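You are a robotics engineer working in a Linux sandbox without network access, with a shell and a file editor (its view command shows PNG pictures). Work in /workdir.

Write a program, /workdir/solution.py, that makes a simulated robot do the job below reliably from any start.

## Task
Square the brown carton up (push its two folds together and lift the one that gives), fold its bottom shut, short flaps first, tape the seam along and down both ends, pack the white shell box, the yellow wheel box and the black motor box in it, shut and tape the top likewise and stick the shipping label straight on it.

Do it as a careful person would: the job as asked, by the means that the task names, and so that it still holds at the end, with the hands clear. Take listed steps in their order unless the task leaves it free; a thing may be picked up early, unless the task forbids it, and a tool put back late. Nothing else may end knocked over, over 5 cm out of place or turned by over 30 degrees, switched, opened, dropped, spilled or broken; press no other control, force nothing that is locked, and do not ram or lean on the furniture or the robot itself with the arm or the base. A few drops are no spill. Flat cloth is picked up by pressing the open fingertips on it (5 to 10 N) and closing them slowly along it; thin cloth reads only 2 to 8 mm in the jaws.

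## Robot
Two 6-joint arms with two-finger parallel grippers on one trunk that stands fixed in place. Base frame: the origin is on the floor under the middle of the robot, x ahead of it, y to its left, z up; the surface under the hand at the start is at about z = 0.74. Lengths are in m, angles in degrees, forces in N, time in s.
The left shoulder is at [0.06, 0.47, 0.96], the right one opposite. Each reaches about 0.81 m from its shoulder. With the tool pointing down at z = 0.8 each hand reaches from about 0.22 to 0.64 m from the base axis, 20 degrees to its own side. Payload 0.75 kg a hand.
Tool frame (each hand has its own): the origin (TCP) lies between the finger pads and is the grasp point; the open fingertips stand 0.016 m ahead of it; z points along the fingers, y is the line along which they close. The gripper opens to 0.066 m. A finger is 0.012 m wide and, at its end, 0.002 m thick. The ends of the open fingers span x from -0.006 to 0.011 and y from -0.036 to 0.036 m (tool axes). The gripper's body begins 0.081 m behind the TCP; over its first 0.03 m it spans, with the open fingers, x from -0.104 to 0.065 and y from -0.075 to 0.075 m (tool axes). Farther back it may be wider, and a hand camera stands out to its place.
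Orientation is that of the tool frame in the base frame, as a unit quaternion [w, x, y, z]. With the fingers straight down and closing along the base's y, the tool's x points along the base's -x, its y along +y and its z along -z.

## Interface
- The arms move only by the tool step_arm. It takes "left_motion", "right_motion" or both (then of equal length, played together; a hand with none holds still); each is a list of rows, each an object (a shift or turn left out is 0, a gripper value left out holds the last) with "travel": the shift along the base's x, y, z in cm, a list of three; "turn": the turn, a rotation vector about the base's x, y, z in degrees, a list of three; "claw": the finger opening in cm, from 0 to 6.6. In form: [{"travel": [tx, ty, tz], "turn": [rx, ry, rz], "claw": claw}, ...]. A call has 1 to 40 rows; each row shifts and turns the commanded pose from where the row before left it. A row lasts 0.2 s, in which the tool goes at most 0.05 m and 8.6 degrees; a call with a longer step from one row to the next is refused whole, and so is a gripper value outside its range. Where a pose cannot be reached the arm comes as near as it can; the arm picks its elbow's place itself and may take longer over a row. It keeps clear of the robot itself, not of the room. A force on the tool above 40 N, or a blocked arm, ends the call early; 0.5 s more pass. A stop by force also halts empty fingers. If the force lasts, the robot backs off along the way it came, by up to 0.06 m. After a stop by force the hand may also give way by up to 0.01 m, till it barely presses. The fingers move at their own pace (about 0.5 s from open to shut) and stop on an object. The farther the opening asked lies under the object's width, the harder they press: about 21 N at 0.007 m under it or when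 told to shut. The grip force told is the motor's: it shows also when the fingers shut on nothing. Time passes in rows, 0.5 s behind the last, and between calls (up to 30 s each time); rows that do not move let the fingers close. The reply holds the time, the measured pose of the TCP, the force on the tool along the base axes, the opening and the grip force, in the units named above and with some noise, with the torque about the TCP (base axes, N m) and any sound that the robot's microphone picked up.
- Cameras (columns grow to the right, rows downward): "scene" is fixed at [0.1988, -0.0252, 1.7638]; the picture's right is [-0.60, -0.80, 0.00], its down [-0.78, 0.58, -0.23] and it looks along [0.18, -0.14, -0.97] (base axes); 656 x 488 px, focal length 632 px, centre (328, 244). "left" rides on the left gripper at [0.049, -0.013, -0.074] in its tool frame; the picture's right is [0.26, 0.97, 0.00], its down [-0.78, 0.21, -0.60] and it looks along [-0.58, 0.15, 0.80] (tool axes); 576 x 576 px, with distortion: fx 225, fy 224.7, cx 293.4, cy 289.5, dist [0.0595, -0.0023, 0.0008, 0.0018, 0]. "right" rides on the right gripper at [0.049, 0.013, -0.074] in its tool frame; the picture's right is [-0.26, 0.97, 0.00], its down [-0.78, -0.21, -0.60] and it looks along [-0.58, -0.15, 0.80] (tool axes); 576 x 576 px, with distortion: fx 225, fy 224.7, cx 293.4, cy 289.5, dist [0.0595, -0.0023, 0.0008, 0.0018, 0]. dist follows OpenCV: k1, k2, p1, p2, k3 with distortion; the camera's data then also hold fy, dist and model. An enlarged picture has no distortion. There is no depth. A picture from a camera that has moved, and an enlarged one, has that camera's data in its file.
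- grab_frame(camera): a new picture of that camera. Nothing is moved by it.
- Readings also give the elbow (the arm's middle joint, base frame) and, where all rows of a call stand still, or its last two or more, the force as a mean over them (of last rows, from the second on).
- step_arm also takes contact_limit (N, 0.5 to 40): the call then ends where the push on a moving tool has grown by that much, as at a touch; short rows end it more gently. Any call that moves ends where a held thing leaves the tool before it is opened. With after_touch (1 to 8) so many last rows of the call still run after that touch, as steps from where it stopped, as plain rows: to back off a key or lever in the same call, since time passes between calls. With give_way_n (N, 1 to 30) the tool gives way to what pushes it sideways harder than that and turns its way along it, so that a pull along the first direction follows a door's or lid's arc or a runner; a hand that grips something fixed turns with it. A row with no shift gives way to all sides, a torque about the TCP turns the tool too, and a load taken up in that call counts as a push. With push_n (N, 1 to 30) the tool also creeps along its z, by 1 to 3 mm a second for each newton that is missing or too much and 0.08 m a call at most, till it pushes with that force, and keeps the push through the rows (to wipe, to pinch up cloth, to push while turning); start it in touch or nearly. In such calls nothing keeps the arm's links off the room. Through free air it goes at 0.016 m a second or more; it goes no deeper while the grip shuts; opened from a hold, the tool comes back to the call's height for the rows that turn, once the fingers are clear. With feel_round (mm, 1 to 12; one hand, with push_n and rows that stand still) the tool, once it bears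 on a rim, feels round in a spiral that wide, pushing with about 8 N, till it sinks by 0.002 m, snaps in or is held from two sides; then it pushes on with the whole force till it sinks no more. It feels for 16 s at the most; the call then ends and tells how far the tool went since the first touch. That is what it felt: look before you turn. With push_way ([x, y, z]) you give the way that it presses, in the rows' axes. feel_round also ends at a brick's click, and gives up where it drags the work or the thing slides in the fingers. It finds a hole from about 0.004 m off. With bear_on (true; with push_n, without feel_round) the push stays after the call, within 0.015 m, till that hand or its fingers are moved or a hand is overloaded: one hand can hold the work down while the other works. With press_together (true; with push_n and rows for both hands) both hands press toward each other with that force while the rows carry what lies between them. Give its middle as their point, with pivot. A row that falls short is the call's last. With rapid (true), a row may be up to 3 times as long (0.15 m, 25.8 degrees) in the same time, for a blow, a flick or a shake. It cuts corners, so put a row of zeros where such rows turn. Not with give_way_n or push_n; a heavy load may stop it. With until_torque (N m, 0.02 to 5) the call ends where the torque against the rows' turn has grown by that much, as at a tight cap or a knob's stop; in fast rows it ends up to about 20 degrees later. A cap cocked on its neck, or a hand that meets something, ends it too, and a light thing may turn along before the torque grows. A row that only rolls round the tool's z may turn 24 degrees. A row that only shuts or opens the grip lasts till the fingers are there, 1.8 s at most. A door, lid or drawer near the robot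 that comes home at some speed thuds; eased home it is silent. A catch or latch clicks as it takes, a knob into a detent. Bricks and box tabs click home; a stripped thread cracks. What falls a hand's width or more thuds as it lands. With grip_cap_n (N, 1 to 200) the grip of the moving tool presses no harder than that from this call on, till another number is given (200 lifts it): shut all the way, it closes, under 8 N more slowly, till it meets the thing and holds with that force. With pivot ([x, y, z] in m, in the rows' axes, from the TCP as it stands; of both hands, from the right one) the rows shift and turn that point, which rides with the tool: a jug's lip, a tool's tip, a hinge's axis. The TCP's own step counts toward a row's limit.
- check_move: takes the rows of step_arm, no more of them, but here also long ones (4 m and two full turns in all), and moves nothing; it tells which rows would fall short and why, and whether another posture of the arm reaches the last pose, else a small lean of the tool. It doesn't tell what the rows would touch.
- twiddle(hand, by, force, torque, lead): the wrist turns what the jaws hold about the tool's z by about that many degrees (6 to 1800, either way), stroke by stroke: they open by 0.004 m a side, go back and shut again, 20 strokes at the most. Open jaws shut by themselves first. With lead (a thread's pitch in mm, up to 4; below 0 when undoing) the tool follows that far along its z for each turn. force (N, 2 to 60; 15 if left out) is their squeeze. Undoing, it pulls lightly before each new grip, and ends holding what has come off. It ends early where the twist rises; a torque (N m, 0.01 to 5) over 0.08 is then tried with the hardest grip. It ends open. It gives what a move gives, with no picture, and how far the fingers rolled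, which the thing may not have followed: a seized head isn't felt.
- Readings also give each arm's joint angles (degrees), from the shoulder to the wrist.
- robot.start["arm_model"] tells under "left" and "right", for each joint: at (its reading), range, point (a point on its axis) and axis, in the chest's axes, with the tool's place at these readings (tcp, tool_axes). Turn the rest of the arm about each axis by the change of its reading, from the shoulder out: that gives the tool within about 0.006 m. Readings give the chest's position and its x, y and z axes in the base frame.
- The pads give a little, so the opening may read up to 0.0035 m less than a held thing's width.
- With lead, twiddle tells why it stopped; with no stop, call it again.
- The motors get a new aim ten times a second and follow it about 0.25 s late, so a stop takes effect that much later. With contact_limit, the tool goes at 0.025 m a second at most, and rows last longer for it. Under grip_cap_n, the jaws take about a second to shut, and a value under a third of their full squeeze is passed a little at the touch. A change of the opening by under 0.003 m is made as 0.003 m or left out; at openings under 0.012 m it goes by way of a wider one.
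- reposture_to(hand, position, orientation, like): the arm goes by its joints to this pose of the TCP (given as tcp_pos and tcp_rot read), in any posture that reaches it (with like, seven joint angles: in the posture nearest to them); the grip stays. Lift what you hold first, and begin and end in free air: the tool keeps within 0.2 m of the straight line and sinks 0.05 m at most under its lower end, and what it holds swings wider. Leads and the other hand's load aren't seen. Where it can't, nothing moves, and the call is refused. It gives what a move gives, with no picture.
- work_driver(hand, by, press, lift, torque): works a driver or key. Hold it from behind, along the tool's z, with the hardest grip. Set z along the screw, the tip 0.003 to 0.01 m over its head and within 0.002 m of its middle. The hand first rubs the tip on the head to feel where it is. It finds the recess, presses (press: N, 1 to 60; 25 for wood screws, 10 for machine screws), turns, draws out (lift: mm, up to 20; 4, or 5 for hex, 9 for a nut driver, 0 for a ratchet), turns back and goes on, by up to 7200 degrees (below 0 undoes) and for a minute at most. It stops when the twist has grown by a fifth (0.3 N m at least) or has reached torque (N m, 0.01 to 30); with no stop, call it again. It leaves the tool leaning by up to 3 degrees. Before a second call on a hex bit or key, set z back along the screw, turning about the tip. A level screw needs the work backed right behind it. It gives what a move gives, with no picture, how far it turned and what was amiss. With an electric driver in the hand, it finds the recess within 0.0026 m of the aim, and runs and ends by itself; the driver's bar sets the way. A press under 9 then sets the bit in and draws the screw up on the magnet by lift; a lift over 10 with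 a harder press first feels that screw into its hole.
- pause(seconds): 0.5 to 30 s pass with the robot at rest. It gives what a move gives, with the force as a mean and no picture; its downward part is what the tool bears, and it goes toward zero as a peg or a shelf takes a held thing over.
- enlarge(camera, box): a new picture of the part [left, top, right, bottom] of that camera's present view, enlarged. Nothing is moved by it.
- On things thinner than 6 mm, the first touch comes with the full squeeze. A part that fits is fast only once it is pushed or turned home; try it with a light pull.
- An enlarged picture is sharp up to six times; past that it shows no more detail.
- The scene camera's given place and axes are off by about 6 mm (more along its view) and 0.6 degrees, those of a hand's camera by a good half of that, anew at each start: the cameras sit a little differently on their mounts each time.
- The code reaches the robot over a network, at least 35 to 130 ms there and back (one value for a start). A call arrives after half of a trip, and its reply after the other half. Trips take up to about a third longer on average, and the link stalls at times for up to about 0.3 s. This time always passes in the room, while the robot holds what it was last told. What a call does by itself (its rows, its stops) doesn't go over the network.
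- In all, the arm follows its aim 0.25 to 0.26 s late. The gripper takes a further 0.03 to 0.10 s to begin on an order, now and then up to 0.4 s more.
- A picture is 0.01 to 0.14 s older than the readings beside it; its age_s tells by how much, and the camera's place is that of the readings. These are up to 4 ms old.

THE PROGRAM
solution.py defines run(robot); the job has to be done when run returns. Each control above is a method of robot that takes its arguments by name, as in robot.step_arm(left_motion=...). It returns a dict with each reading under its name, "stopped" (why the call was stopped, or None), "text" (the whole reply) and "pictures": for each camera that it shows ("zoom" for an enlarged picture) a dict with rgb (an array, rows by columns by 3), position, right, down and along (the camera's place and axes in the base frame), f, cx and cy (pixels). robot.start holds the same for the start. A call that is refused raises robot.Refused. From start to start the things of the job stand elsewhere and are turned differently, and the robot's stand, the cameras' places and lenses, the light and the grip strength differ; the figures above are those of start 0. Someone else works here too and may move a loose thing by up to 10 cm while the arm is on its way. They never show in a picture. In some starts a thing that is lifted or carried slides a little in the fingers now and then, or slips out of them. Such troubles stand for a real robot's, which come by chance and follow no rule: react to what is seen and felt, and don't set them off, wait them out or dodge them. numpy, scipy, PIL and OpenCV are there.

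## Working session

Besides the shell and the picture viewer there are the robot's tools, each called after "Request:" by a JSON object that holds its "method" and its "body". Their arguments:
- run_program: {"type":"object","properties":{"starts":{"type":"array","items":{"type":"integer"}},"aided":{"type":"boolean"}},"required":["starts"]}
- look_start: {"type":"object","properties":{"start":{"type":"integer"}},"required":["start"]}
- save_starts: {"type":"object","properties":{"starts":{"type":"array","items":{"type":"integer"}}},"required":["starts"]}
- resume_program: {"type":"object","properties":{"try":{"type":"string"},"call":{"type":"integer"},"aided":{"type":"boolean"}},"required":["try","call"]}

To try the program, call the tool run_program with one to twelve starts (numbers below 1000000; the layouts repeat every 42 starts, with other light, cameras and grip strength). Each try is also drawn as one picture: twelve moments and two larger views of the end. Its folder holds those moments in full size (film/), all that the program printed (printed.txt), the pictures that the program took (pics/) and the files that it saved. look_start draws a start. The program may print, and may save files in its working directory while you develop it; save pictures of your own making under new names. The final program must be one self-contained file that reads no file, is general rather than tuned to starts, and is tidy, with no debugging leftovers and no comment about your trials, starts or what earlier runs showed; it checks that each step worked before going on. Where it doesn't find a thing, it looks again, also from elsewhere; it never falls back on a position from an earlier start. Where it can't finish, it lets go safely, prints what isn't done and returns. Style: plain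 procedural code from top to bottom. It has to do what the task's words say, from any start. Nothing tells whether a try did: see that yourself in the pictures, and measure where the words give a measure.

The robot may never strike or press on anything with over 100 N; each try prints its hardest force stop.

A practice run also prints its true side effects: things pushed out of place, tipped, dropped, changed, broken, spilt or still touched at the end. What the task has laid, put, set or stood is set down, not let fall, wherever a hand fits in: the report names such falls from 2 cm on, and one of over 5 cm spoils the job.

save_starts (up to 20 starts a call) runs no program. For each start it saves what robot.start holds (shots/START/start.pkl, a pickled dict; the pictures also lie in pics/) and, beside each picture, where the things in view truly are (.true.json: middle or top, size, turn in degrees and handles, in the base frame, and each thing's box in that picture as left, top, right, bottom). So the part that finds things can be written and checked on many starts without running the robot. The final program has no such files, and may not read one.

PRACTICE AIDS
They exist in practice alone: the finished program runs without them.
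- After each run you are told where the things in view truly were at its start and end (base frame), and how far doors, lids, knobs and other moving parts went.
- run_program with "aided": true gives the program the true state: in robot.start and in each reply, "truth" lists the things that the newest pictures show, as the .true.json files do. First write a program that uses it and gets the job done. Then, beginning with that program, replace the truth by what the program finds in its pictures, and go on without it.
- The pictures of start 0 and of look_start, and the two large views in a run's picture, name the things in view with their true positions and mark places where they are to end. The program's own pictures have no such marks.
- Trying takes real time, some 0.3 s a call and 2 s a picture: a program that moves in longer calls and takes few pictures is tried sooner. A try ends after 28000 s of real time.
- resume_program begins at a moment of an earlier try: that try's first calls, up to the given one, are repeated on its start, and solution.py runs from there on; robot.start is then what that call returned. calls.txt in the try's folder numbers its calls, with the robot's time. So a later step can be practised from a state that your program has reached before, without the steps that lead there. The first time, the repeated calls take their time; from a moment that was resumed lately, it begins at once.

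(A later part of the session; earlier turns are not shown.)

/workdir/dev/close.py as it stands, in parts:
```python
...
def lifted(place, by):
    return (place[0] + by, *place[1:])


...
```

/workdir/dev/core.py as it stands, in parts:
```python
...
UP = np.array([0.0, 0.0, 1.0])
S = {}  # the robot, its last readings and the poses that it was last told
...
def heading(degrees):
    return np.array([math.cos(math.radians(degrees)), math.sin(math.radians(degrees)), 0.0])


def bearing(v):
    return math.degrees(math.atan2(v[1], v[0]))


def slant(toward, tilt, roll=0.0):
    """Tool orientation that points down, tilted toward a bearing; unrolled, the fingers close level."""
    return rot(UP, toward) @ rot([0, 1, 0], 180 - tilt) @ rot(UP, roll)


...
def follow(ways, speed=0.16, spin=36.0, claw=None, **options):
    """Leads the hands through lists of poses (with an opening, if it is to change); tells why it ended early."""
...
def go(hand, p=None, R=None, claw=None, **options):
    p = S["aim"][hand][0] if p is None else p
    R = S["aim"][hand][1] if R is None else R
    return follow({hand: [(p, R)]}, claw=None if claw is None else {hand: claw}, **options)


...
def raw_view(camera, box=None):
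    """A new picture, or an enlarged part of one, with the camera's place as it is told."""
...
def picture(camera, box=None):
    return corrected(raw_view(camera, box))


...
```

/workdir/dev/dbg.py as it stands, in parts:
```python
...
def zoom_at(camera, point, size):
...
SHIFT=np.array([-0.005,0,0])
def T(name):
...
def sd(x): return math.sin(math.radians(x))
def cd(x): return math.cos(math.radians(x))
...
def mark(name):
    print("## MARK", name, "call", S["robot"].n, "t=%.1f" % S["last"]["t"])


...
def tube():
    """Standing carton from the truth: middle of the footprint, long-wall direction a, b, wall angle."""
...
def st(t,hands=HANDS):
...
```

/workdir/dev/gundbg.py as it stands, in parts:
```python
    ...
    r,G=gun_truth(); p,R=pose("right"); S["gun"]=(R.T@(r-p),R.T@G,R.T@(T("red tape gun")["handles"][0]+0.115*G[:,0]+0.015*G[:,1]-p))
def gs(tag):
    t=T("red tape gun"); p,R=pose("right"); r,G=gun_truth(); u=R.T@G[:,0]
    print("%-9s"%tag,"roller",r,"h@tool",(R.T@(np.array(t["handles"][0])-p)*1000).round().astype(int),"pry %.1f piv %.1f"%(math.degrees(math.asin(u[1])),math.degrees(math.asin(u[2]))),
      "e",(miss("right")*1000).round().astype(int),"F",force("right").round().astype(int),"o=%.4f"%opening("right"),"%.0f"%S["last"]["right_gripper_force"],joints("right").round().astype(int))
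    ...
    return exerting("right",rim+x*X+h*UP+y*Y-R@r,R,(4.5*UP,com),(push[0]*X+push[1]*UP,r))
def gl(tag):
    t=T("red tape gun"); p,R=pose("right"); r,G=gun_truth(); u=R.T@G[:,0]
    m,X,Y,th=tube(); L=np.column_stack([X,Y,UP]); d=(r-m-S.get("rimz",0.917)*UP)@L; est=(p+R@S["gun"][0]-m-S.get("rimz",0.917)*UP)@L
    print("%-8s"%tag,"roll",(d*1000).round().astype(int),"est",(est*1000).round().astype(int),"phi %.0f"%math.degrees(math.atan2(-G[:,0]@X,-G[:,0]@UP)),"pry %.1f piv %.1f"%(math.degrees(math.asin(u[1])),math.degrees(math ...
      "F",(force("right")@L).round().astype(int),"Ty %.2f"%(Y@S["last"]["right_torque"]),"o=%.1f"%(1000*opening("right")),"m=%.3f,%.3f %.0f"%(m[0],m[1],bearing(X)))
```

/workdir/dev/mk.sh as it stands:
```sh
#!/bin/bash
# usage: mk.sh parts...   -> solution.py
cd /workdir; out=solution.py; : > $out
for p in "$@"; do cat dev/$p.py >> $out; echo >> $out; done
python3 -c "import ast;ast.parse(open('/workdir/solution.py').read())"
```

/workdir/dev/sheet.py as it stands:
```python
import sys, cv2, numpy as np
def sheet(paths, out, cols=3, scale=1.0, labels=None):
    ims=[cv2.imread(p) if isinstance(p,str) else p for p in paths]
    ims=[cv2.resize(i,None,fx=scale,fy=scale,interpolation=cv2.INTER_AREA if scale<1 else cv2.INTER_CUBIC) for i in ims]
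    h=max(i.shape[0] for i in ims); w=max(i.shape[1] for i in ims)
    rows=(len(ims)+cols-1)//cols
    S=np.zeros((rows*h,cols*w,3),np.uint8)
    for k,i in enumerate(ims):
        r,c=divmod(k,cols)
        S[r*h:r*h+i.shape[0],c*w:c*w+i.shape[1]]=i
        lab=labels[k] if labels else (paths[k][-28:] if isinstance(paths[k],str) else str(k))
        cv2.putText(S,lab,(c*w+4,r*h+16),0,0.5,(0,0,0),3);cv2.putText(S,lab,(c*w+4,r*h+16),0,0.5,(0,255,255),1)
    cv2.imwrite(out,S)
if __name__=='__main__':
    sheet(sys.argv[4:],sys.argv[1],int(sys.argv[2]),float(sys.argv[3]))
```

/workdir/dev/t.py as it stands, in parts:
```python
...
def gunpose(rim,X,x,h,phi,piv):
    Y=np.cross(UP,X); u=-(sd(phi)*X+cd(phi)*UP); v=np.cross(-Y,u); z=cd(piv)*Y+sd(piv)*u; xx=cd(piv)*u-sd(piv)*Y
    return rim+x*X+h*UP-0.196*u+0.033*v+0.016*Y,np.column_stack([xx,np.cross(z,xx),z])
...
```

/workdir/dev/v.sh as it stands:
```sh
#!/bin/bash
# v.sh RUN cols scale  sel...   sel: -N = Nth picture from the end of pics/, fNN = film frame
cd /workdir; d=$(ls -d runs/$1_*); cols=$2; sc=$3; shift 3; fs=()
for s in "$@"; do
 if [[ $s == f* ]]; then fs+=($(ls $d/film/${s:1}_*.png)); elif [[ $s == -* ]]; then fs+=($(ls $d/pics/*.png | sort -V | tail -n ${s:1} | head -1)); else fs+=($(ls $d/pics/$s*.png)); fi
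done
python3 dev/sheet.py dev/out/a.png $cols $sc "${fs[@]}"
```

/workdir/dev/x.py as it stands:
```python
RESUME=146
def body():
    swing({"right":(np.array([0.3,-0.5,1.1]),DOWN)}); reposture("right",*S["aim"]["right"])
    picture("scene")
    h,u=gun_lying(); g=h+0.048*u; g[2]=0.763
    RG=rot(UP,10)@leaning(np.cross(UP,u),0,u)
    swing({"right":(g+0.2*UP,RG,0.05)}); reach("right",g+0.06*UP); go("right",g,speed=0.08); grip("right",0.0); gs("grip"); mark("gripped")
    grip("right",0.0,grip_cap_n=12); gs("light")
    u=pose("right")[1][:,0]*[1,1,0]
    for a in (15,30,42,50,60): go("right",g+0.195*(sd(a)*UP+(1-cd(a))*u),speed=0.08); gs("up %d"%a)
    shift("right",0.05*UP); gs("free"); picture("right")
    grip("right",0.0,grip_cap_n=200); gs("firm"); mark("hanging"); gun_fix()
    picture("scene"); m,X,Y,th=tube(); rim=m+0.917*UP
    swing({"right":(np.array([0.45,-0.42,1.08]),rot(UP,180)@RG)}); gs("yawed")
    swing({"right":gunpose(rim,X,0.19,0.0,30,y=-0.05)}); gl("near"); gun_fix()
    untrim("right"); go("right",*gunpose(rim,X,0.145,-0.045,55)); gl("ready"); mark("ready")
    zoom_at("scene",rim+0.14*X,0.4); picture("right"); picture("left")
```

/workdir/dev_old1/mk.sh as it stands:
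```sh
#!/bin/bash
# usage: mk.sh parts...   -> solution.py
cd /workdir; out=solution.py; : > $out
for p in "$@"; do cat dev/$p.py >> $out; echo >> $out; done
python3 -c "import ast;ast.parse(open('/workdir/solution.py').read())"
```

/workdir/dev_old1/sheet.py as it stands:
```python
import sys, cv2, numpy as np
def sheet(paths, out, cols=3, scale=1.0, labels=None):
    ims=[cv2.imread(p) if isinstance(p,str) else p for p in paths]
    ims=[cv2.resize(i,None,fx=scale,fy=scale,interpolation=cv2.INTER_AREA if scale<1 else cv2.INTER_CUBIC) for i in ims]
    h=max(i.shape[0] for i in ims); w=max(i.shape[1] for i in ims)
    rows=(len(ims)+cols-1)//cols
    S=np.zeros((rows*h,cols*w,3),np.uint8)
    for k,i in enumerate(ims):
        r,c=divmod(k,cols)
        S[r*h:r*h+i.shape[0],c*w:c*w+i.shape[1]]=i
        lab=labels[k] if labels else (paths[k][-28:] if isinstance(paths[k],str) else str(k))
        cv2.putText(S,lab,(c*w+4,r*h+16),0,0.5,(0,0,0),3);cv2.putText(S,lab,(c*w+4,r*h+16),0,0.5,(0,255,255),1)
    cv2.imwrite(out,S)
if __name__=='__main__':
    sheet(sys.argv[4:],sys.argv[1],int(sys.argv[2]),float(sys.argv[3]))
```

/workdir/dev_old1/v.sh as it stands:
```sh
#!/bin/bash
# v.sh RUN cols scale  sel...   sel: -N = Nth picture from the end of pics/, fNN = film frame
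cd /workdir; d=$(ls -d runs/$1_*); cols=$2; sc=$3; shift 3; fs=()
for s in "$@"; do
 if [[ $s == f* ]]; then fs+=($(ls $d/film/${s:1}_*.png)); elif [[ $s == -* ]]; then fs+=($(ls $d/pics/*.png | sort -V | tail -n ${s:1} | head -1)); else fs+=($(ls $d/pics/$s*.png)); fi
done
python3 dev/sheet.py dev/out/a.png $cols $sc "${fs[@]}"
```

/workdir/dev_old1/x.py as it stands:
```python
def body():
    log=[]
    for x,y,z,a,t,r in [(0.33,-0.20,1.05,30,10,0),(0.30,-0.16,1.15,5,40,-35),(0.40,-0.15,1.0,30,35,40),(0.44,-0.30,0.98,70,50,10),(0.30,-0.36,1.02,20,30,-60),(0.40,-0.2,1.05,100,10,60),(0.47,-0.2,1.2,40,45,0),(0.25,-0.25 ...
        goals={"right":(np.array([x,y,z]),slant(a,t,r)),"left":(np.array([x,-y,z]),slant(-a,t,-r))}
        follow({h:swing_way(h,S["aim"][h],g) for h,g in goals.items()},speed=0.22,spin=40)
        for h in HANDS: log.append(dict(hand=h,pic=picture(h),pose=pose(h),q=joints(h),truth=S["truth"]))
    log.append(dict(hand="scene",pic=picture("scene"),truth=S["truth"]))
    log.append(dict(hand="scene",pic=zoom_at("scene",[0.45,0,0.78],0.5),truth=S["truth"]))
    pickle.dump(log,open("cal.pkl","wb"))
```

Request:
{"method": "resume_program", "body": {"try": "044_start31", "call": 146, "aided": true}}

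```text
start 31: the program crashed; ended at 213 s after 4 calls; force stops 0; side effects: parcel back bottom is still touched; parcel front bottom is still touched; picture: runs/053_start31/film.png
truly, at the start (base frame, m): brown carton middle [0.342, -0.055, 0.742], turned -103.0 degrees; white shell box middle [0.509, 0.133, 0.774], turned -6.0 degrees; brown carton inside top [0.299, -0.045, 0.818], turned -103.0 degrees; yellow wheel box middle [0.314, 0.252, 0.755], turned -10.0 degrees; black motor box middle [0.267, 0.345, 0.758], turned -62.0 degrees; shipping label middle [0.466, 0.273, 0.815], turned -83.0 degrees; brown carton left wall middle [0.35, -0.02, 0.748], turned to 2.0 degrees (shut 90.0, open 0.0); brown carton left top flap middle [0.433, -0.039, 0.748], turned to 0.0 degrees (shut 90.0, open 0.0); brown carton front top flap middle [0.429, -0.074, 0.742], turned to 0.0 degrees (shut 90.0, open 0.0); brown carton left bottom flap middle [0.267, -0.002, 0.748], turned to 0.0 degrees (shut 90.0, open 0.0); brown carton front bottom flap middle [0.256, -0.035, 0.742], turned to 0.0 degrees (shut 90.0, open 0.0); brown carton back wall middle [0.31, -0.201, 0.751], turned to 178.0 degrees (shut 90.0, open 0.0); brown carton back top flap middle [0.396, -0.22, 0.751], turned to 0.0 degrees (shut 90.0, open 0.0); brown carton back bottom flap middle [0.223, -0.182, 0.751], turned to 0.0 degrees (shut 90.0, open 0.0); label feeder middle [0.504, 0.278, 0.777], turned -83.0 degrees; red tape gun middle [0.389, -0.399, 0.769], turned 7.0 degrees
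truly, at the end (base frame, m): brown carton middle [0.345, -0.166, 0.866], turned -37.0 degrees; white shell box middle [0.565, 0.133, 0.774], turned -10.0 degrees; brown carton inside top [0.391, -0.104, 0.911], turned -37.0 degrees; yellow wheel box middle [0.314, 0.252, 0.755], turned -10.0 degrees; black motor box middle [0.267, 0.345, 0.758], turned -62.0 degrees; shipping label middle [0.466, 0.273, 0.815], turned -83.0 degrees; brown carton left bottom flap middle [0.332, -0.06, 0.913], turned to 90.0 degrees (shut 90.0, open 0.0); brown carton back bottom flap middle [0.415, -0.074, 0.917], turned to 90.3 degrees (shut 90.0, open 0.0); brown carton front bottom flap middle [0.368, -0.135, 0.917], turned to 90.3 degrees (shut 90.0, open 0.0); brown carton left wall middle [0.302, -0.037, 0.866], turned to 89.6 degrees (shut 90.0, open 0.0); brown carton back wall middle [0.438, -0.043, 0.866], turned to 90.4 degrees (shut 90.0, open 0.0); brown carton right bottom flap middle [0.45, -0.148, 0.913], turned to 90.0 degrees (shut 90.0, open 0.0); brown carton left top flap middle [0.301, -0.037, 0.781], turned to -1.2 degrees (shut 90.0, open 0.0); brown carton back top flap middle [0.438, -0.043, 0.778], turned to 0.5 degrees (shut 90.0, open 0.0); brown carton right wall middle [0.481, -0.171, 0.866], turned to 89.6 degrees (shut 90.0, open 0.0); brown carton front top flap middle [0.345, -0.165, 0.778], turned to 0.6 degrees (shut 90.0, open 0.0)
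truly, parts that move: brown carton left wall turns from 90 (shut) to 0 (open) degrees: 2 at the start, 2 to 90.8 on the way, 89.6 at the end; brown carton left top flap turns from 90 (shut) to 0 (open) degrees: 0 at the start, -1.2 to 0 on the way, -1.2 at the end; brown carton front top flap turns from 90 (shut) to 0 (open) degrees: 0 at the start, -7.1 to 1.3 on the way, 0.6 at the end; brown carton left bottom flap turns from 90 (shut) to 0 (open) degrees: 0 at the start, 0 to 90.6 on the way, 90 at the end; brown carton front bottom flap turns from 90 (shut) to 0 (open) degrees: 0 at the start, 0 to 90.3 on the way, 90.3 at the end; brown carton back wall turns from 90 (shut) to 0 (open) degrees: 178 at the start, 89.2 to 178 on the way, 90.4 at the end; brown carton back top flap turns from 90 (shut) to 0 (open) degrees: 0 at the start, -0.1 to 8.3 on the way, 0.5 at the end; brown carton back bottom flap turns from 90 (shut) to 0 (open) degrees: 0 at the start, 0 to 90.3 on the way, 90.3 at the end
restored 044 call 146
## END call 150
Traceback (most recent call last):
  File "solution.py", line 629, in run
    body()
    ~~~~^^
  File "solution.py", line 690, in body
    h,u=gun_lying(); g=h+0.048*u; g[2]=0.763
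        ~~~~~~~~~^^
  File "solution.py", line 662, in gun_lying
    t=T("red tape gun"); return np.array(t["handles"][0]),heading(t["yaw"])
                                         ~^^^^^^^^^^^
TypeError: 'NoneType' object is not subscriptable
```

```bash
cd /workdir; sed -i '0,/    picture("scene")$/s//    picture("right")/' dev/x.py; sed -i 's/0.145,-0.045,55/0.14,-0.045,42/; s/rim,X,0.19,0.0,30,y=-0.05/rim,X,0.17,0.0,20,y=-0.05/' dev/x.py; sed -i 's/^def gs(tag):/def gs(tag):\n    if not any(t["name"]=="red tape gun" for t in S["truth"]): picture("right"); picture("scene")/' dev/gundbg.py; dev/mk.sh core kin close cal dbg gundbg x
```

```text
(no output)
```

Request:
{"method": "resume_program", "body": {"try": "044_start31", "call": 146, "aided": true}}

```text
start 31: the program crashed; ended at 213 s after 4 calls; force stops 0; side effects: parcel back bottom is still touched; parcel front bottom is still touched; picture: runs/054_start31/film.png
truly, at the start (base frame, m): brown carton middle [0.342, -0.055, 0.742], turned -103.0 degrees; white shell box middle [0.509, 0.133, 0.774], turned -6.0 degrees; brown carton inside top [0.299, -0.045, 0.818], turned -103.0 degrees; yellow wheel box middle [0.314, 0.252, 0.755], turned -10.0 degrees; black motor box middle [0.267, 0.345, 0.758], turned -62.0 degrees; shipping label middle [0.466, 0.273, 0.815], turned -83.0 degrees; brown carton left wall middle [0.35, -0.02, 0.748], turned to 2.0 degrees (shut 90.0, open 0.0); brown carton left top flap middle [0.433, -0.039, 0.748], turned to 0.0 degrees (shut 90.0, open 0.0); brown carton front top flap middle [0.429, -0.074, 0.742], turned to 0.0 degrees (shut 90.0, open 0.0); brown carton left bottom flap middle [0.267, -0.002, 0.748], turned to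 0.0 degrees (shut 90.0, open 0.0); brown carton front bottom flap middle [0.256, -0.035, 0.742], turned to 0.0 degrees (shut 90.0, open 0.0); brown carton back wall middle [0.31, -0.201, 0.751], turned to 178.0 degrees (shut 90.0, open 0.0); brown carton back top flap middle [0.396, -0.22, 0.751], turned to 0.0 degrees (shut 90.0, open 0.0); brown carton back bottom flap middle [0.223, -0.182, 0.751], turned to 0.0 degrees (shut 90.0, open 0.0); label feeder middle [0.504, 0.278, 0.777], turned -83.0 degrees; red tape gun middle [0.389, -0.399, 0.769], turned 7.0 degrees
truly, at the end (base frame, m): brown carton middle [0.345, -0.166, 0.866], turned -37.0 degrees; white shell box middle [0.565, 0.133, 0.774], turned -10.0 degrees; brown carton inside top [0.391, -0.104, 0.911], turned -37.0 degrees; yellow wheel box middle [0.314, 0.252, 0.755], turned -10.0 degrees; black motor box middle [0.267, 0.345, 0.758], turned -62.0 degrees; shipping label middle [0.466, 0.273, 0.815], turned -83.0 degrees; brown carton left bottom flap middle [0.332, -0.06, 0.913], turned to 90.0 degrees (shut 90.0, open 0.0); brown carton back bottom flap middle [0.415, -0.074, 0.917], turned to 90.3 degrees (shut 90.0, open 0.0); brown carton front bottom flap middle [0.368, -0.135, 0.917], turned to 90.3 degrees (shut 90.0, open 0.0); brown carton left wall middle [0.302, -0.037, 0.866], turned to 89.6 degrees (shut 90.0, open 0.0); brown carton back wall middle [0.438, -0.043, 0.866], turned to 90.4 degrees (shut 90.0, open 0.0); brown carton right bottom flap middle [0.45, -0.148, 0.913], turned to 90.0 degrees (shut 90.0, open 0.0); brown carton left top flap middle [0.301, -0.037, 0.781], turned to -1.2 degrees (shut 90.0, open 0.0); brown carton back top flap middle [0.438, -0.043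, 0.778], turned to 0.5 degrees (shut 90.0, open 0.0); brown carton right wall middle [0.481, -0.171, 0.866], turned to 89.6 degrees (shut 90.0, open 0.0); brown carton front top flap middle [0.345, -0.165, 0.778], turned to 0.6 degrees (shut 90.0, open 0.0)
truly, parts that move: brown carton left wall turns from 90 (shut) to 0 (open) degrees: 2 at the start, 2 to 89.6 on the way, 89.6 at the end; brown carton left top flap turns from 90 (shut) to 0 (open) degrees: 0 at the start, -1.2 to 0 on the way, -1.2 at the end; brown carton front top flap turns from 90 (shut) to 0 (open) degrees: 0 at the start, 0 to 0.6 on the way, 0.6 at the end; brown carton left bottom flap turns from 90 (shut) to 0 (open) degrees: 0 at the start, 0 to 90 on the way, 90 at the end; brown carton front bottom flap turns from 90 (shut) to 0 (open) degrees: 0 at the start, 0 to 90.3 on the way, 90.3 at the end; brown carton back wall turns from 90 (shut) to 0 (open) degrees: 178 at the start, 90.4 to 178 on the way, 90.4 at the end; brown carton back top flap turns from 90 (shut) to 0 (open) degrees: 0 at the start, 0 to 0.5 on the way, 0.5 at the end; brown carton back bottom flap turns from 90 (shut) to 0 (open) degrees: 0 at the start, 0 to 90.3 on the way, 90.3 at the end
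restored 053 call 146
## END call 150
Traceback (most recent call last):
  File "solution.py", line 629, in run
    body()
    ~~~~^^
  File "solution.py", line 691, in body
    h,u=gun_lying(); g=h+0.048*u; g[2]=0.763
        ~~~~~~~~~^^
  File "solution.py", line 662, in gun_lying
    t=T("red tape gun"); return np.array(t["handles"][0]),heading(t["yaw"])
                                         ~^^^^^^^^^^^
TypeError: 'NoneType' object is not subscriptable
```

```bash
cd /workdir; python3 - <<'EOF'
s=open('dev/gundbg.py').read()
s=s.replace('''    t=T("red tape gun"); return np.array(t["handles"][0]),heading(t["yaw"])''','''    t=T("red tape gun")
    if t is None: return np.array([0.298,-0.428,0.769])+SHIFT,heading(7)
    return np.array(t["handles"][0]),heading(t["yaw"])''')
s=s.replace('''    if not any(t["name"]=="red tape gun" for t in S["truth"]): picture("right"); picture("scene")''','''    if not see("red tape gun"): print(tag,"gun not seen"); return''')
s=s.replace('''def gl(tag):
''','''def gl(tag):
    if not see("red tape gun"): print(tag,"gun not seen"); return
''')
open('dev/gundbg.py','w').write(s)
s=open('dev/dbg.py').read()
s+='''
def see(name):
    for cam in ("scene","right","left",None):
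        if any(t["name"]==name for t in S.get("truth",[])): return True
        if cam: raw_view(cam)
    return False
'''
open('dev/dbg.py','w').write(s)
EOF
dev/mk.sh core kin close cal dbg gundbg x
```

```text
(no output)
```

Request:
{"method": "resume_program", "body": {"try": "044_start31", "call": 146, "aided": true}}

```text
start 31: the program ran to its end; ended at 248 s after 29 calls; force stops 0; side effects: parcel back bottom is still touched; parcel front bottom is still touched; parcel gun is still touched; picture: runs/055_start31/film.png
truly, at the start (base frame, m): brown carton middle [0.342, -0.055, 0.742], turned -103.0 degrees; white shell box middle [0.509, 0.133, 0.774], turned -6.0 degrees; brown carton inside top [0.299, -0.045, 0.818], turned -103.0 degrees; yellow wheel box middle [0.314, 0.252, 0.755], turned -10.0 degrees; black motor box middle [0.267, 0.345, 0.758], turned -62.0 degrees; shipping label middle [0.466, 0.273, 0.815], turned -83.0 degrees; brown carton left wall middle [0.35, -0.02, 0.748], turned to 2.0 degrees (shut 90.0, open 0.0); brown carton left top flap middle [0.433, -0.039, 0.748], turned to 0.0 degrees (shut 90.0, open 0.0); brown carton front top flap middle [0.429, -0.074, 0.742], turned to 0.0 degrees (shut 90.0, open 0.0); brown carton left bottom flap middle [0.267, -0.002, 0.748], turned to 0.0 degrees (shut 90.0, open 0.0); brown carton front bottom flap middle [0.256, -0.035, 0.742], turned to 0.0 degrees (shut 90.0, open 0.0); brown carton back wall middle [0.31, -0.201, 0.751], turned to 178.0 degrees (shut 90.0, open 0.0); brown carton back top flap middle [0.396, -0.22, 0.751], turned to 0.0 degrees (shut 90.0, open 0.0); brown carton back bottom flap middle [0.223, -0.182, 0.751],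 turned to 0.0 degrees (shut 90.0, open 0.0); label feeder middle [0.504, 0.278, 0.777], turned -83.0 degrees; red tape gun middle [0.389, -0.399, 0.769], turned 7.0 degrees
truly, at the end (base frame, m): brown carton middle [0.345, -0.166, 0.866], turned -37.0 degrees; white shell box middle [0.565, 0.133, 0.774], turned -10.0 degrees; brown carton inside top [0.391, -0.104, 0.911], turned -37.0 degrees; yellow wheel box middle [0.314, 0.252, 0.755], turned -10.0 degrees; black motor box middle [0.267, 0.345, 0.758], turned -62.0 degrees; shipping label middle [0.466, 0.273, 0.815], turned -83.0 degrees; brown carton left bottom flap middle [0.332, -0.06, 0.913], turned to 90.0 degrees (shut 90.0, open 0.0); brown carton back bottom flap middle [0.415, -0.074, 0.917], turned to 90.3 degrees (shut 90.0, open 0.0); brown carton front bottom flap middle [0.368, -0.135, 0.917], turned to 90.3 degrees (shut 90.0, open 0.0); red tape gun middle [0.608, -0.273, 0.953], turned 142.0 degrees; brown carton left wall middle [0.302, -0.037, 0.866], turned to 89.6 degrees (shut 90.0, open 0.0); brown carton back wall middle [0.438, -0.043, 0.866], turned to 90.4 degrees (shut 90.0, open 0.0); brown carton right bottom flap middle [0.45, -0.148, 0.913], turned to 90.0 degrees (shut 90.0, open 0.0); brown carton left top flap middle [0.301, -0.037, 0.781], turned to -1.1 degrees (shut 90.0, open 0.0); brown carton back top flap middle [0.438, -0.043, 0.778], turned to 0.5 degrees (shut 90.0, open 0.0); brown carton right wall middle [0.481, -0.171, 0.866], turned to 89.6 degrees (shut 90.0, open 0.0)
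truly, parts that move: brown carton left wall turns from 90 (shut) to 0 (open) degrees: 2 at the start, 2 to 89.6 on the way, 89.6 at the end; brown carton left top flap turns from 90 (shut) to 0 (open) degrees: 0 at the start, -1.2 to 0 on the way, -1.1 at the end; brown carton front top flap turns from 90 (shut) to 0 (open) degrees: 0 at the start, 0 to 0.6 on the way, 0.6 at the end; brown carton left bottom flap turns from 90 (shut) to 0 (open) degrees: 0 at the start, 0 to 90 on the way, 90 at the end; brown carton front bottom flap turns from 90 (shut) to 0 (open) degrees: 0 at the start, 0 to 90.3 on the way, 90.3 at the end; brown carton back wall turns from 90 (shut) to 0 (open) degrees: 178 at the start, 90.4 to 178 on the way, 90.4 at the end; brown carton back top flap turns from 90 (shut) to 0 (open) degrees: 0 at the start, 0 to 0.5 on the way, 0.5 at the end; brown carton back bottom flap turns from 90 (shut) to 0 (open) degrees: 0 at the start, 0 to 90.3 on the way, 90.3 at the end
restored 054 call 146
grip      roller [ 0.531 -0.425  0.769] h@tool [-47  -9 -10] pry 8.3 piv 0.2 e [ 0 -1 -3] F [ 1  1 11] o=0.0235 33 [  8  18 135   5  25 172]
## MARK gripped call 156 t=223.9
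light     roller [ 0.531 -0.425  0.769] h@tool [-47  -9  -9] pry 8.1 piv 0.1 e [ 0 -1 -3] F [0 1 7] o=0.0237 14 [  8  18 135   5  25 173]
up 15     roller [ 0.533 -0.4    0.761] h@tool [-40  -4 -22] pry 0.9 piv 16.9 e [ 0 -1 -4] F [ 0  0 -8] o=0.0229 11 [  8   9 133   4  37 174]
up 30     roller [ 0.535 -0.396  0.761] h@tool [-30  -3 -33] pry -0.4 piv 32.7 e [-1 -2 -5] F [ 1 -1 -7] o=0.0227 9 [  9   5 126   4  48 174]
up 42     roller [ 0.537 -0.391  0.76 ] h@tool [-19  -2 -39] pry -1.5 piv 44.9 e [-1 -2 -5] F [-1 -1 -6] o=0.0225 10 [  9   5 119   4  55 174]
up 50     roller [ 0.553 -0.39   0.777] h@tool [-17  -3 -39] pry -0.3 piv 46.1 e [-1 -3 -4] F [-6 -2 -5] o=0.0221 12 [  9   6 113   4  60 175]
up 60     roller [ 0.579 -0.383  0.796] h@tool [-18  -2 -39] pry -0.6 piv 45.9 e [-1 -4 -5] F [-5 -2 -5] o=0.0221 12 [ 10   9 104   4  66 175]
free      roller [ 0.58  -0.381  0.842] h@tool [-17  -2 -39] pry -0.7 piv 46.1 e [ 0 -2 -6] F [ 1 -1 -8] o=0.0221 13 [ 10   6  98   4  75 175]
firm      roller [ 0.579 -0.38   0.844] h@tool [-17  -2 -39] pry -0.6 piv 46.3 e [ 0 -1 -4] F [ 1  0 -8] o=0.0218 32 [ 10   6  98   4  75 175]
## MARK hanging call 165 t=233.8
yawed     roller [ 0.3   -0.431  0.95 ] h@tool [-17   3 -40] pry -0.8 piv 46.7 e [-1  0  0] F [-3  0 -6] o=0.0218 33 [ 6  7 77  4 95 -9]
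near     roll [165 -46  10] est [169 -48   8] phi 19 pry -0.7 piv 46.2 F [-7 -6 -8] Ty 0.04 o=21.8 m=0.385,-0.108 -37
ready    roll [142  -1 -38] est [141  -1 -37] phi 41 pry -0.8 piv 46.3 F [-10  -8  -6] Ty -0.23 o=21.8 m=0.385,-0.108 -37
## MARK ready call 172 t=247.4
## END call 175
```

```bash
cd /workdir; ls runs/055*/pics | grep png | tr '\n' ' '; dev/v.sh 055 2 1 -5 -3 -2 -1
```

```text
190_scene.png 194_right.png 210_right.png 212_scene.png 220_zoom.png 221_right.png 222_left.png 
```

View /workdir/dev/out/a.png

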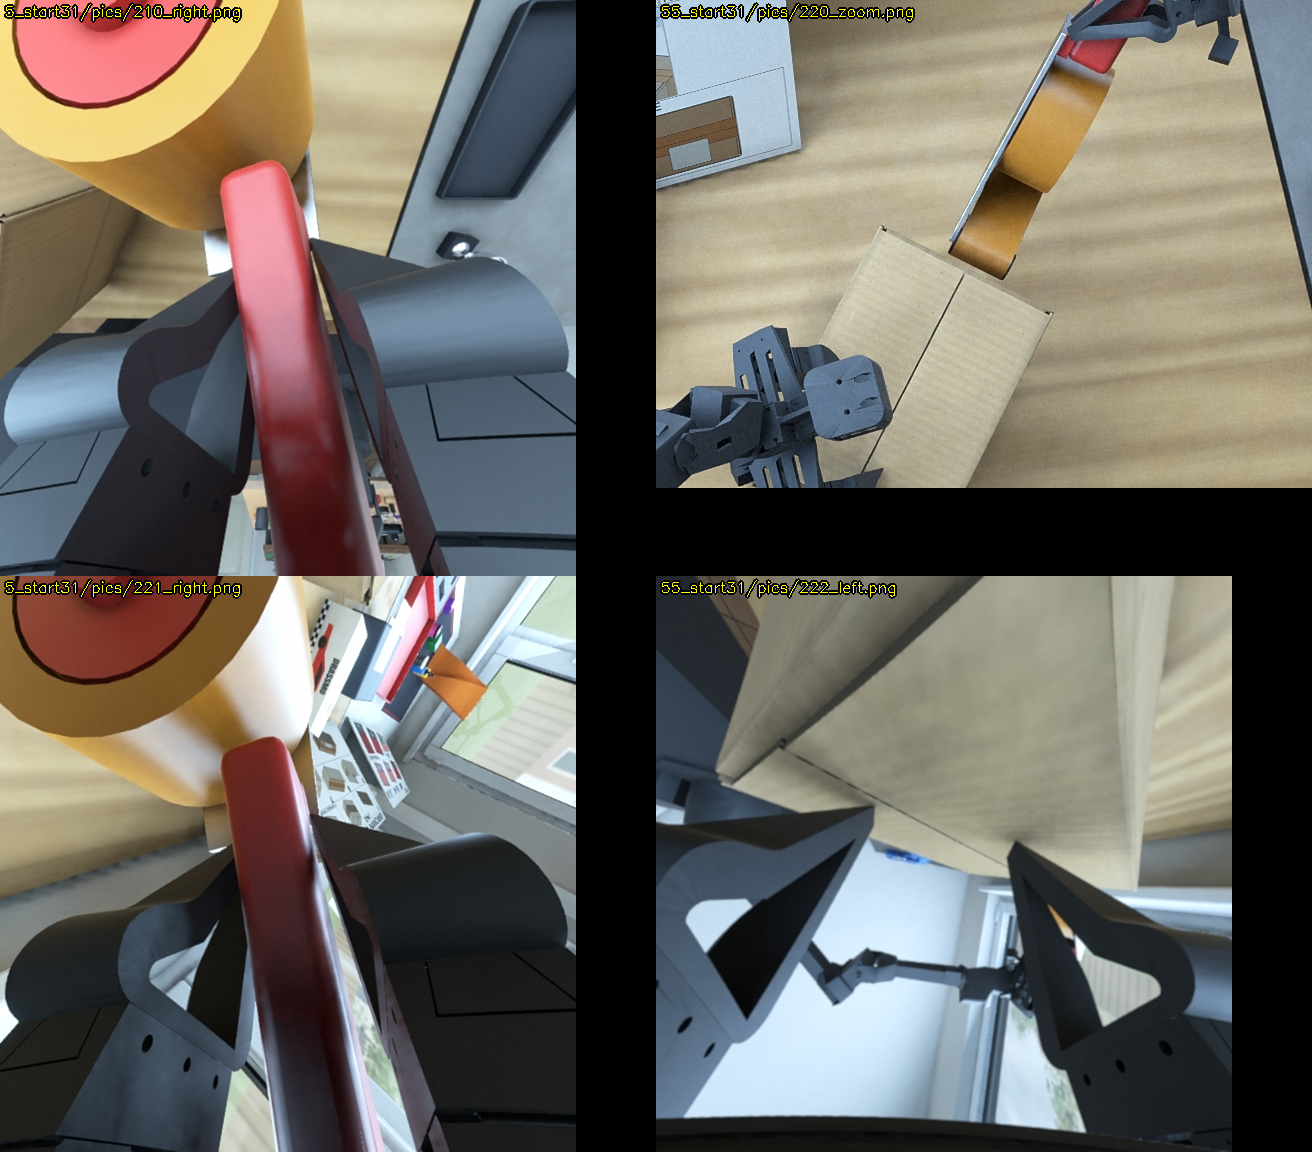

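```bash
cd /workdir; cat > dev/x.py <<'EOF'
RESUME=172
def body():
    picture("scene")
    m,X,Y,th=tube(); rim=m+0.917*UP; brg=bearing(X)
    def roll(x,h,phi,a,F,tag=""):
        go("right",*gunpose(rim,X,x,h,phi,(-F*sd(a),-F*cd(a))),speed=0.06); gl(tag or "%.0f,%.0f"%(1000*x,1000*h))
    roll(0.126,-0.05,42,90,0)
    for F in (3,6): roll(0.123,-0.05,42,90,F)
    mark("pressed")
    for h in (-0.03,-0.012,0.0): roll(0.123,h,42,90,6)
    for a,phi,F in ((60,35,7),(30,25,8),(0,10,10)): roll(0.111+0.012*sd(a),0.002+0.012*cd(a),phi,a,F)
    for x in (0.08,0.03): roll(x,0.014,-10,0,12)
    mark("top")
    RL=slant(brg-50,42); S["trim"]["left"]=np.zeros(3)
    follow({"left":[lifted(S["aim"]["left"],0.025*UP)]})
    tip=rim+0.0*X+0.055*Y+0.003*UP-0.016*RL[:,2]
    follow({"left":[(tip+0.025*UP,RL,0.004),(tip,RL)]}); S["trim"]["left"]=-0.04*UP; follow({"left":[(tip,RL)]}); st("l on")
    for x in (-0.03,-0.08,-0.11): roll(x,0.014,-15,0,12)
    mark("end")
    for a,phi,F in ((-30,-30,9),(-60,-45,7),(-90,-60,6)): roll(-0.111+0.012*sd(a),0.002+0.012*cd(a),phi,a,F)
    for h in (-0.025,-0.05): roll(-0.123,h,-68,-90,6)
    mark("down"); zoom_at("scene",rim-0.02*X,0.3)
    for phi in (-55,-45,-38,-30,-22): roll(-0.123,-0.05,phi,-90,5)
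    mark("tipped"); zoom_at("scene",rim-0.02*X,0.3)
EOF
dev/mk.sh core kin close cal dbg gundbg x
```

```text
(no output)
```

Request:
{"method": "resume_program", "body": {"try": "055_start31", "call": 172, "aided": true}}

```text
start 31: the program ran to its end; ended at 284 s after 31 calls; force stops 0; side effects: parcel back bottom is still touched; parcel gun is still touched; picture: runs/056_start31/film.png
truly, at the start (base frame, m): brown carton middle [0.342, -0.055, 0.742], turned -103.0 degrees; white shell box middle [0.509, 0.133, 0.774], turned -6.0 degrees; brown carton inside top [0.299, -0.045, 0.818], turned -103.0 degrees; yellow wheel box middle [0.314, 0.252, 0.755], turned -10.0 degrees; black motor box middle [0.267, 0.345, 0.758], turned -62.0 degrees; shipping label middle [0.466, 0.273, 0.815], turned -83.0 degrees; brown carton left wall middle [0.35, -0.02, 0.748], turned to 2.0 degrees (shut 90.0, open 0.0); brown carton left top flap middle [0.433, -0.039, 0.748], turned to 0.0 degrees (shut 90.0, open 0.0); brown carton front top flap middle [0.429, -0.074, 0.742], turned to 0.0 degrees (shut 90.0, open 0.0); brown carton left bottom flap middle [0.267, -0.002, 0.748], turned to 0.0 degrees (shut 90.0, open 0.0); brown carton front bottom flap middle [0.256, -0.035, 0.742], turned to 0.0 degrees (shut 90.0, open 0.0); brown carton back wall middle [0.31, -0.201, 0.751], turned to 178.0 degrees (shut 90.0, open 0.0); brown carton back top flap middle [0.396, -0.22, 0.751], turned to 0.0 degrees (shut 90.0, open 0.0); brown carton back bottom flap middle [0.223, -0.182, 0.751], turned to 0.0 degrees (shut 90.0, open 0.0); label feeder middle [0.504, 0.278, 0.777], turned -83.0 degrees; red tape gun middle [0.389, -0.399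, 0.769], turned 7.0 degrees
truly, at the end (base frame, m): brown carton middle [0.366, -0.127, 0.866], turned -68.0 degrees; white shell box middle [0.565, 0.133, 0.774], turned -10.0 degrees; brown carton inside top [0.437, -0.098, 0.911], turned -68.0 degrees; yellow wheel box middle [0.314, 0.252, 0.755], turned -10.0 degrees; black motor box middle [0.267, 0.345, 0.758], turned -62.0 degrees; shipping label middle [0.466, 0.273, 0.815], turned -83.0 degrees; brown carton left bottom flap middle [0.41, -0.033, 0.914], turned to 89.5 degrees (shut 90.0, open 0.0); brown carton back bottom flap middle [0.475, -0.09, 0.919], turned to 87.8 degrees (shut 90.0, open 0.0); brown carton front bottom flap middle [0.394, -0.115, 0.94], turned to 53.2 degrees (shut 90.0, open 0.0); red tape gun middle [0.295, -0.044, 1.032], turned -57.0 degrees; brown carton left wall middle [0.397, 0.003, 0.866], turned to 87.4 degrees (shut 90.0, open 0.0); brown carton back wall middle [0.511, -0.076, 0.866], turned to 92.6 degrees (shut 90.0, open 0.0); brown carton right bottom flap middle [0.467, -0.169, 0.913], turned to 89.6 degrees (shut 90.0, open 0.0); brown carton right wall middle [0.479, -0.205, 0.866], turned to 87.4 degrees (shut 90.0, open 0.0); brown carton left top flap middle [0.397, 0.003, 0.782], turned to -1.1 degrees (shut 90.0, open 0.0); brown carton back top flap middle [0.51, -0.076, 0.778], turned to 0.9 degrees (shut 90.0, open 0.0)
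truly, parts that move: brown carton left wall turns from 90 (shut) to 0 (open) degrees: 2 at the start, 2 to 89.6 on the way, 87.4 at the end; brown carton left top flap turns from 90 (shut) to 0 (open) degrees: 0 at the start, -1.2 to 0 on the way, -1.1 at the end; brown carton front top flap turns from 90 (shut) to 0 (open) degrees: 0 at the start, 0 to 0.6 on the way, 0.6 at the end; brown carton left bottom flap turns from 90 (shut) to 0 (open) degrees: 0 at the start, 0 to 90 on the way, 89.5 at the end; brown carton front bottom flap turns from 90 (shut) to 0 (open) degrees: 0 at the start, 0 to 90.3 on the way, 53.2 at the end; brown carton back wall turns from 90 (shut) to 0 (open) degrees: 178 at the start, 90.4 to 178 on the way, 92.6 at the end; brown carton back top flap turns from 90 (shut) to 0 (open) degrees: 0 at the start, 0 to 4.9 on the way, 0.9 at the end; brown carton back bottom flap turns from 90 (shut) to 0 (open) degrees: 0 at the start, 0 to 90.3 on the way, 87.8 at the end
2] Ty -0.32 o=22.1 m=0.385,-0.108 -37
117,12   roll [124  -4 -10] est [115  -4  -3] phi 22 pry -3.9 piv 46.1 F [ 9  8 -1] Ty -0.01 o=22.1 m=0.385,-0.108 -37
111,14   roll [129 -11 -14] est [122 -11 -11] phi 6 pry -3.1 piv 46.2 F [ 6  8 -1] Ty 0.18 o=22.1 m=0.385,-0.108 -37
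80,14    roll [125 -18 -10] est [107 -18 -10] phi -19 pry -6.1 piv 45.9 F [10  8 -2] Ty -0.95 o=22.7 m=0.384,-0.107 -37
30,14    roll [107  -6  12] est [74 15  3] phi -24 pry -8.6 piv 37.3 F [4 7 5] Ty -0.98 o=23.7 m=0.360,-0.108 -46
## MARK top call 184 t=260.9
  !! call 187 heard: snap / stopped in row 1 (left hand): the held thing left the tool; the commanded pose is now the measured one
l on      l e=[0 0 0] F=[-3  3  2] r e=[0 0 0] F=[ 1  1 -1] | c=0.361,-0.127,0.866 y=-68 t=90 lw=87 lb=90 rb=90 fb=55 bb=90
-30,14   roll [-23 -97   9] est [-38 -69   6] phi -17 pry 0.1 piv 37.0 F [ 4 -5 -8] Ty 0.37 o=21.4 m=0.430,-0.103 -68
-80,14   roll [ -64 -124   10] est [-81 -95   6] phi -17 pry -0.3 piv 36.5 F [ 5 -5 -7] Ty 0.37 o=21.4 m=0.430,-0.103 -68
-110,14  roll [ -89 -138   10] est [-105 -110    6] phi -17 pry -0.1 piv 36.6 F [ 5 -4 -8] Ty 0.35 o=21.4 m=0.430,-0.103 -68
## MARK end call 190 t=269.8
-117,12  roll [ -85 -128   19] est [-100 -101   16] phi -32 pry 0.1 piv 36.9 F [ 7 -3 -7] Ty 0.42 o=21.4 m=0.430,-0.103 -68
-121,8   roll [ -83 -125   29] est [-100  -97   26] phi -47 pry -0.5 piv 36.6 F [ 8 -2 -6] Ty 0.40 o=21.4 m=0.430,-0.103 -68
-123,2   roll [ -92 -125   31] est [-106  -97   30] phi -61 pry 0.0 piv 36.7 F [ 8 -1 -5] Ty 0.43 o=21.4 m=0.430,-0.103 -68
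-123,-25 roll [ -93 -128    4] est [-107  -99    2] phi -69 pry -0.0 piv 36.9 F [ 8 -1 -4] Ty 0.36 o=21.4 m=0.430,-0.103 -68
-123,-50 roll [ -94 -127  -21] est [-108  -98  -22] phi -69 pry 0.3 piv 36.9 F [ 0  0 -3] Ty 0.26 o=21.4 m=0.430,-0.103 -68
## MARK down call 195 t=277.3
-123,-50 roll [ -91 -126  -29] est [-105  -97  -30] phi -57 pry 0.3 piv 36.6 F [-9  3 -5] Ty 0.22 o=21.4 m=0.430,-0.103 -68
-123,-50 roll [ -87 -121  -30] est [-101  -92  -31] phi -47 pry 0.5 piv 36.7 F [-9  3 -4] Ty 0.20 o=21.4 m=0.430,-0.103 -68
-123,-50 roll [ -85 -118  -30] est [-100  -92  -32] phi -41 pry 0.1 piv 37.2 F [-8  3 -4] Ty 0.19 o=21.4 m=0.430,-0.103 -68
-123,-50 roll [ -82 -118  -31] est [-98 -91 -33] phi -34 pry 0.2 piv 37.1 F [-8  4 -3] Ty 0.18 o=21.4 m=0.430,-0.103 -68
-123,-50 roll [ -79 -119  -33] est [-96 -91 -34] phi -27 pry 0.2 piv 36.6 F [-7  4 -2] Ty 0.16 o=21.4 m=0.430,-0.103 -68
## MARK tipped call 202 t=283.5
## END call 203
```

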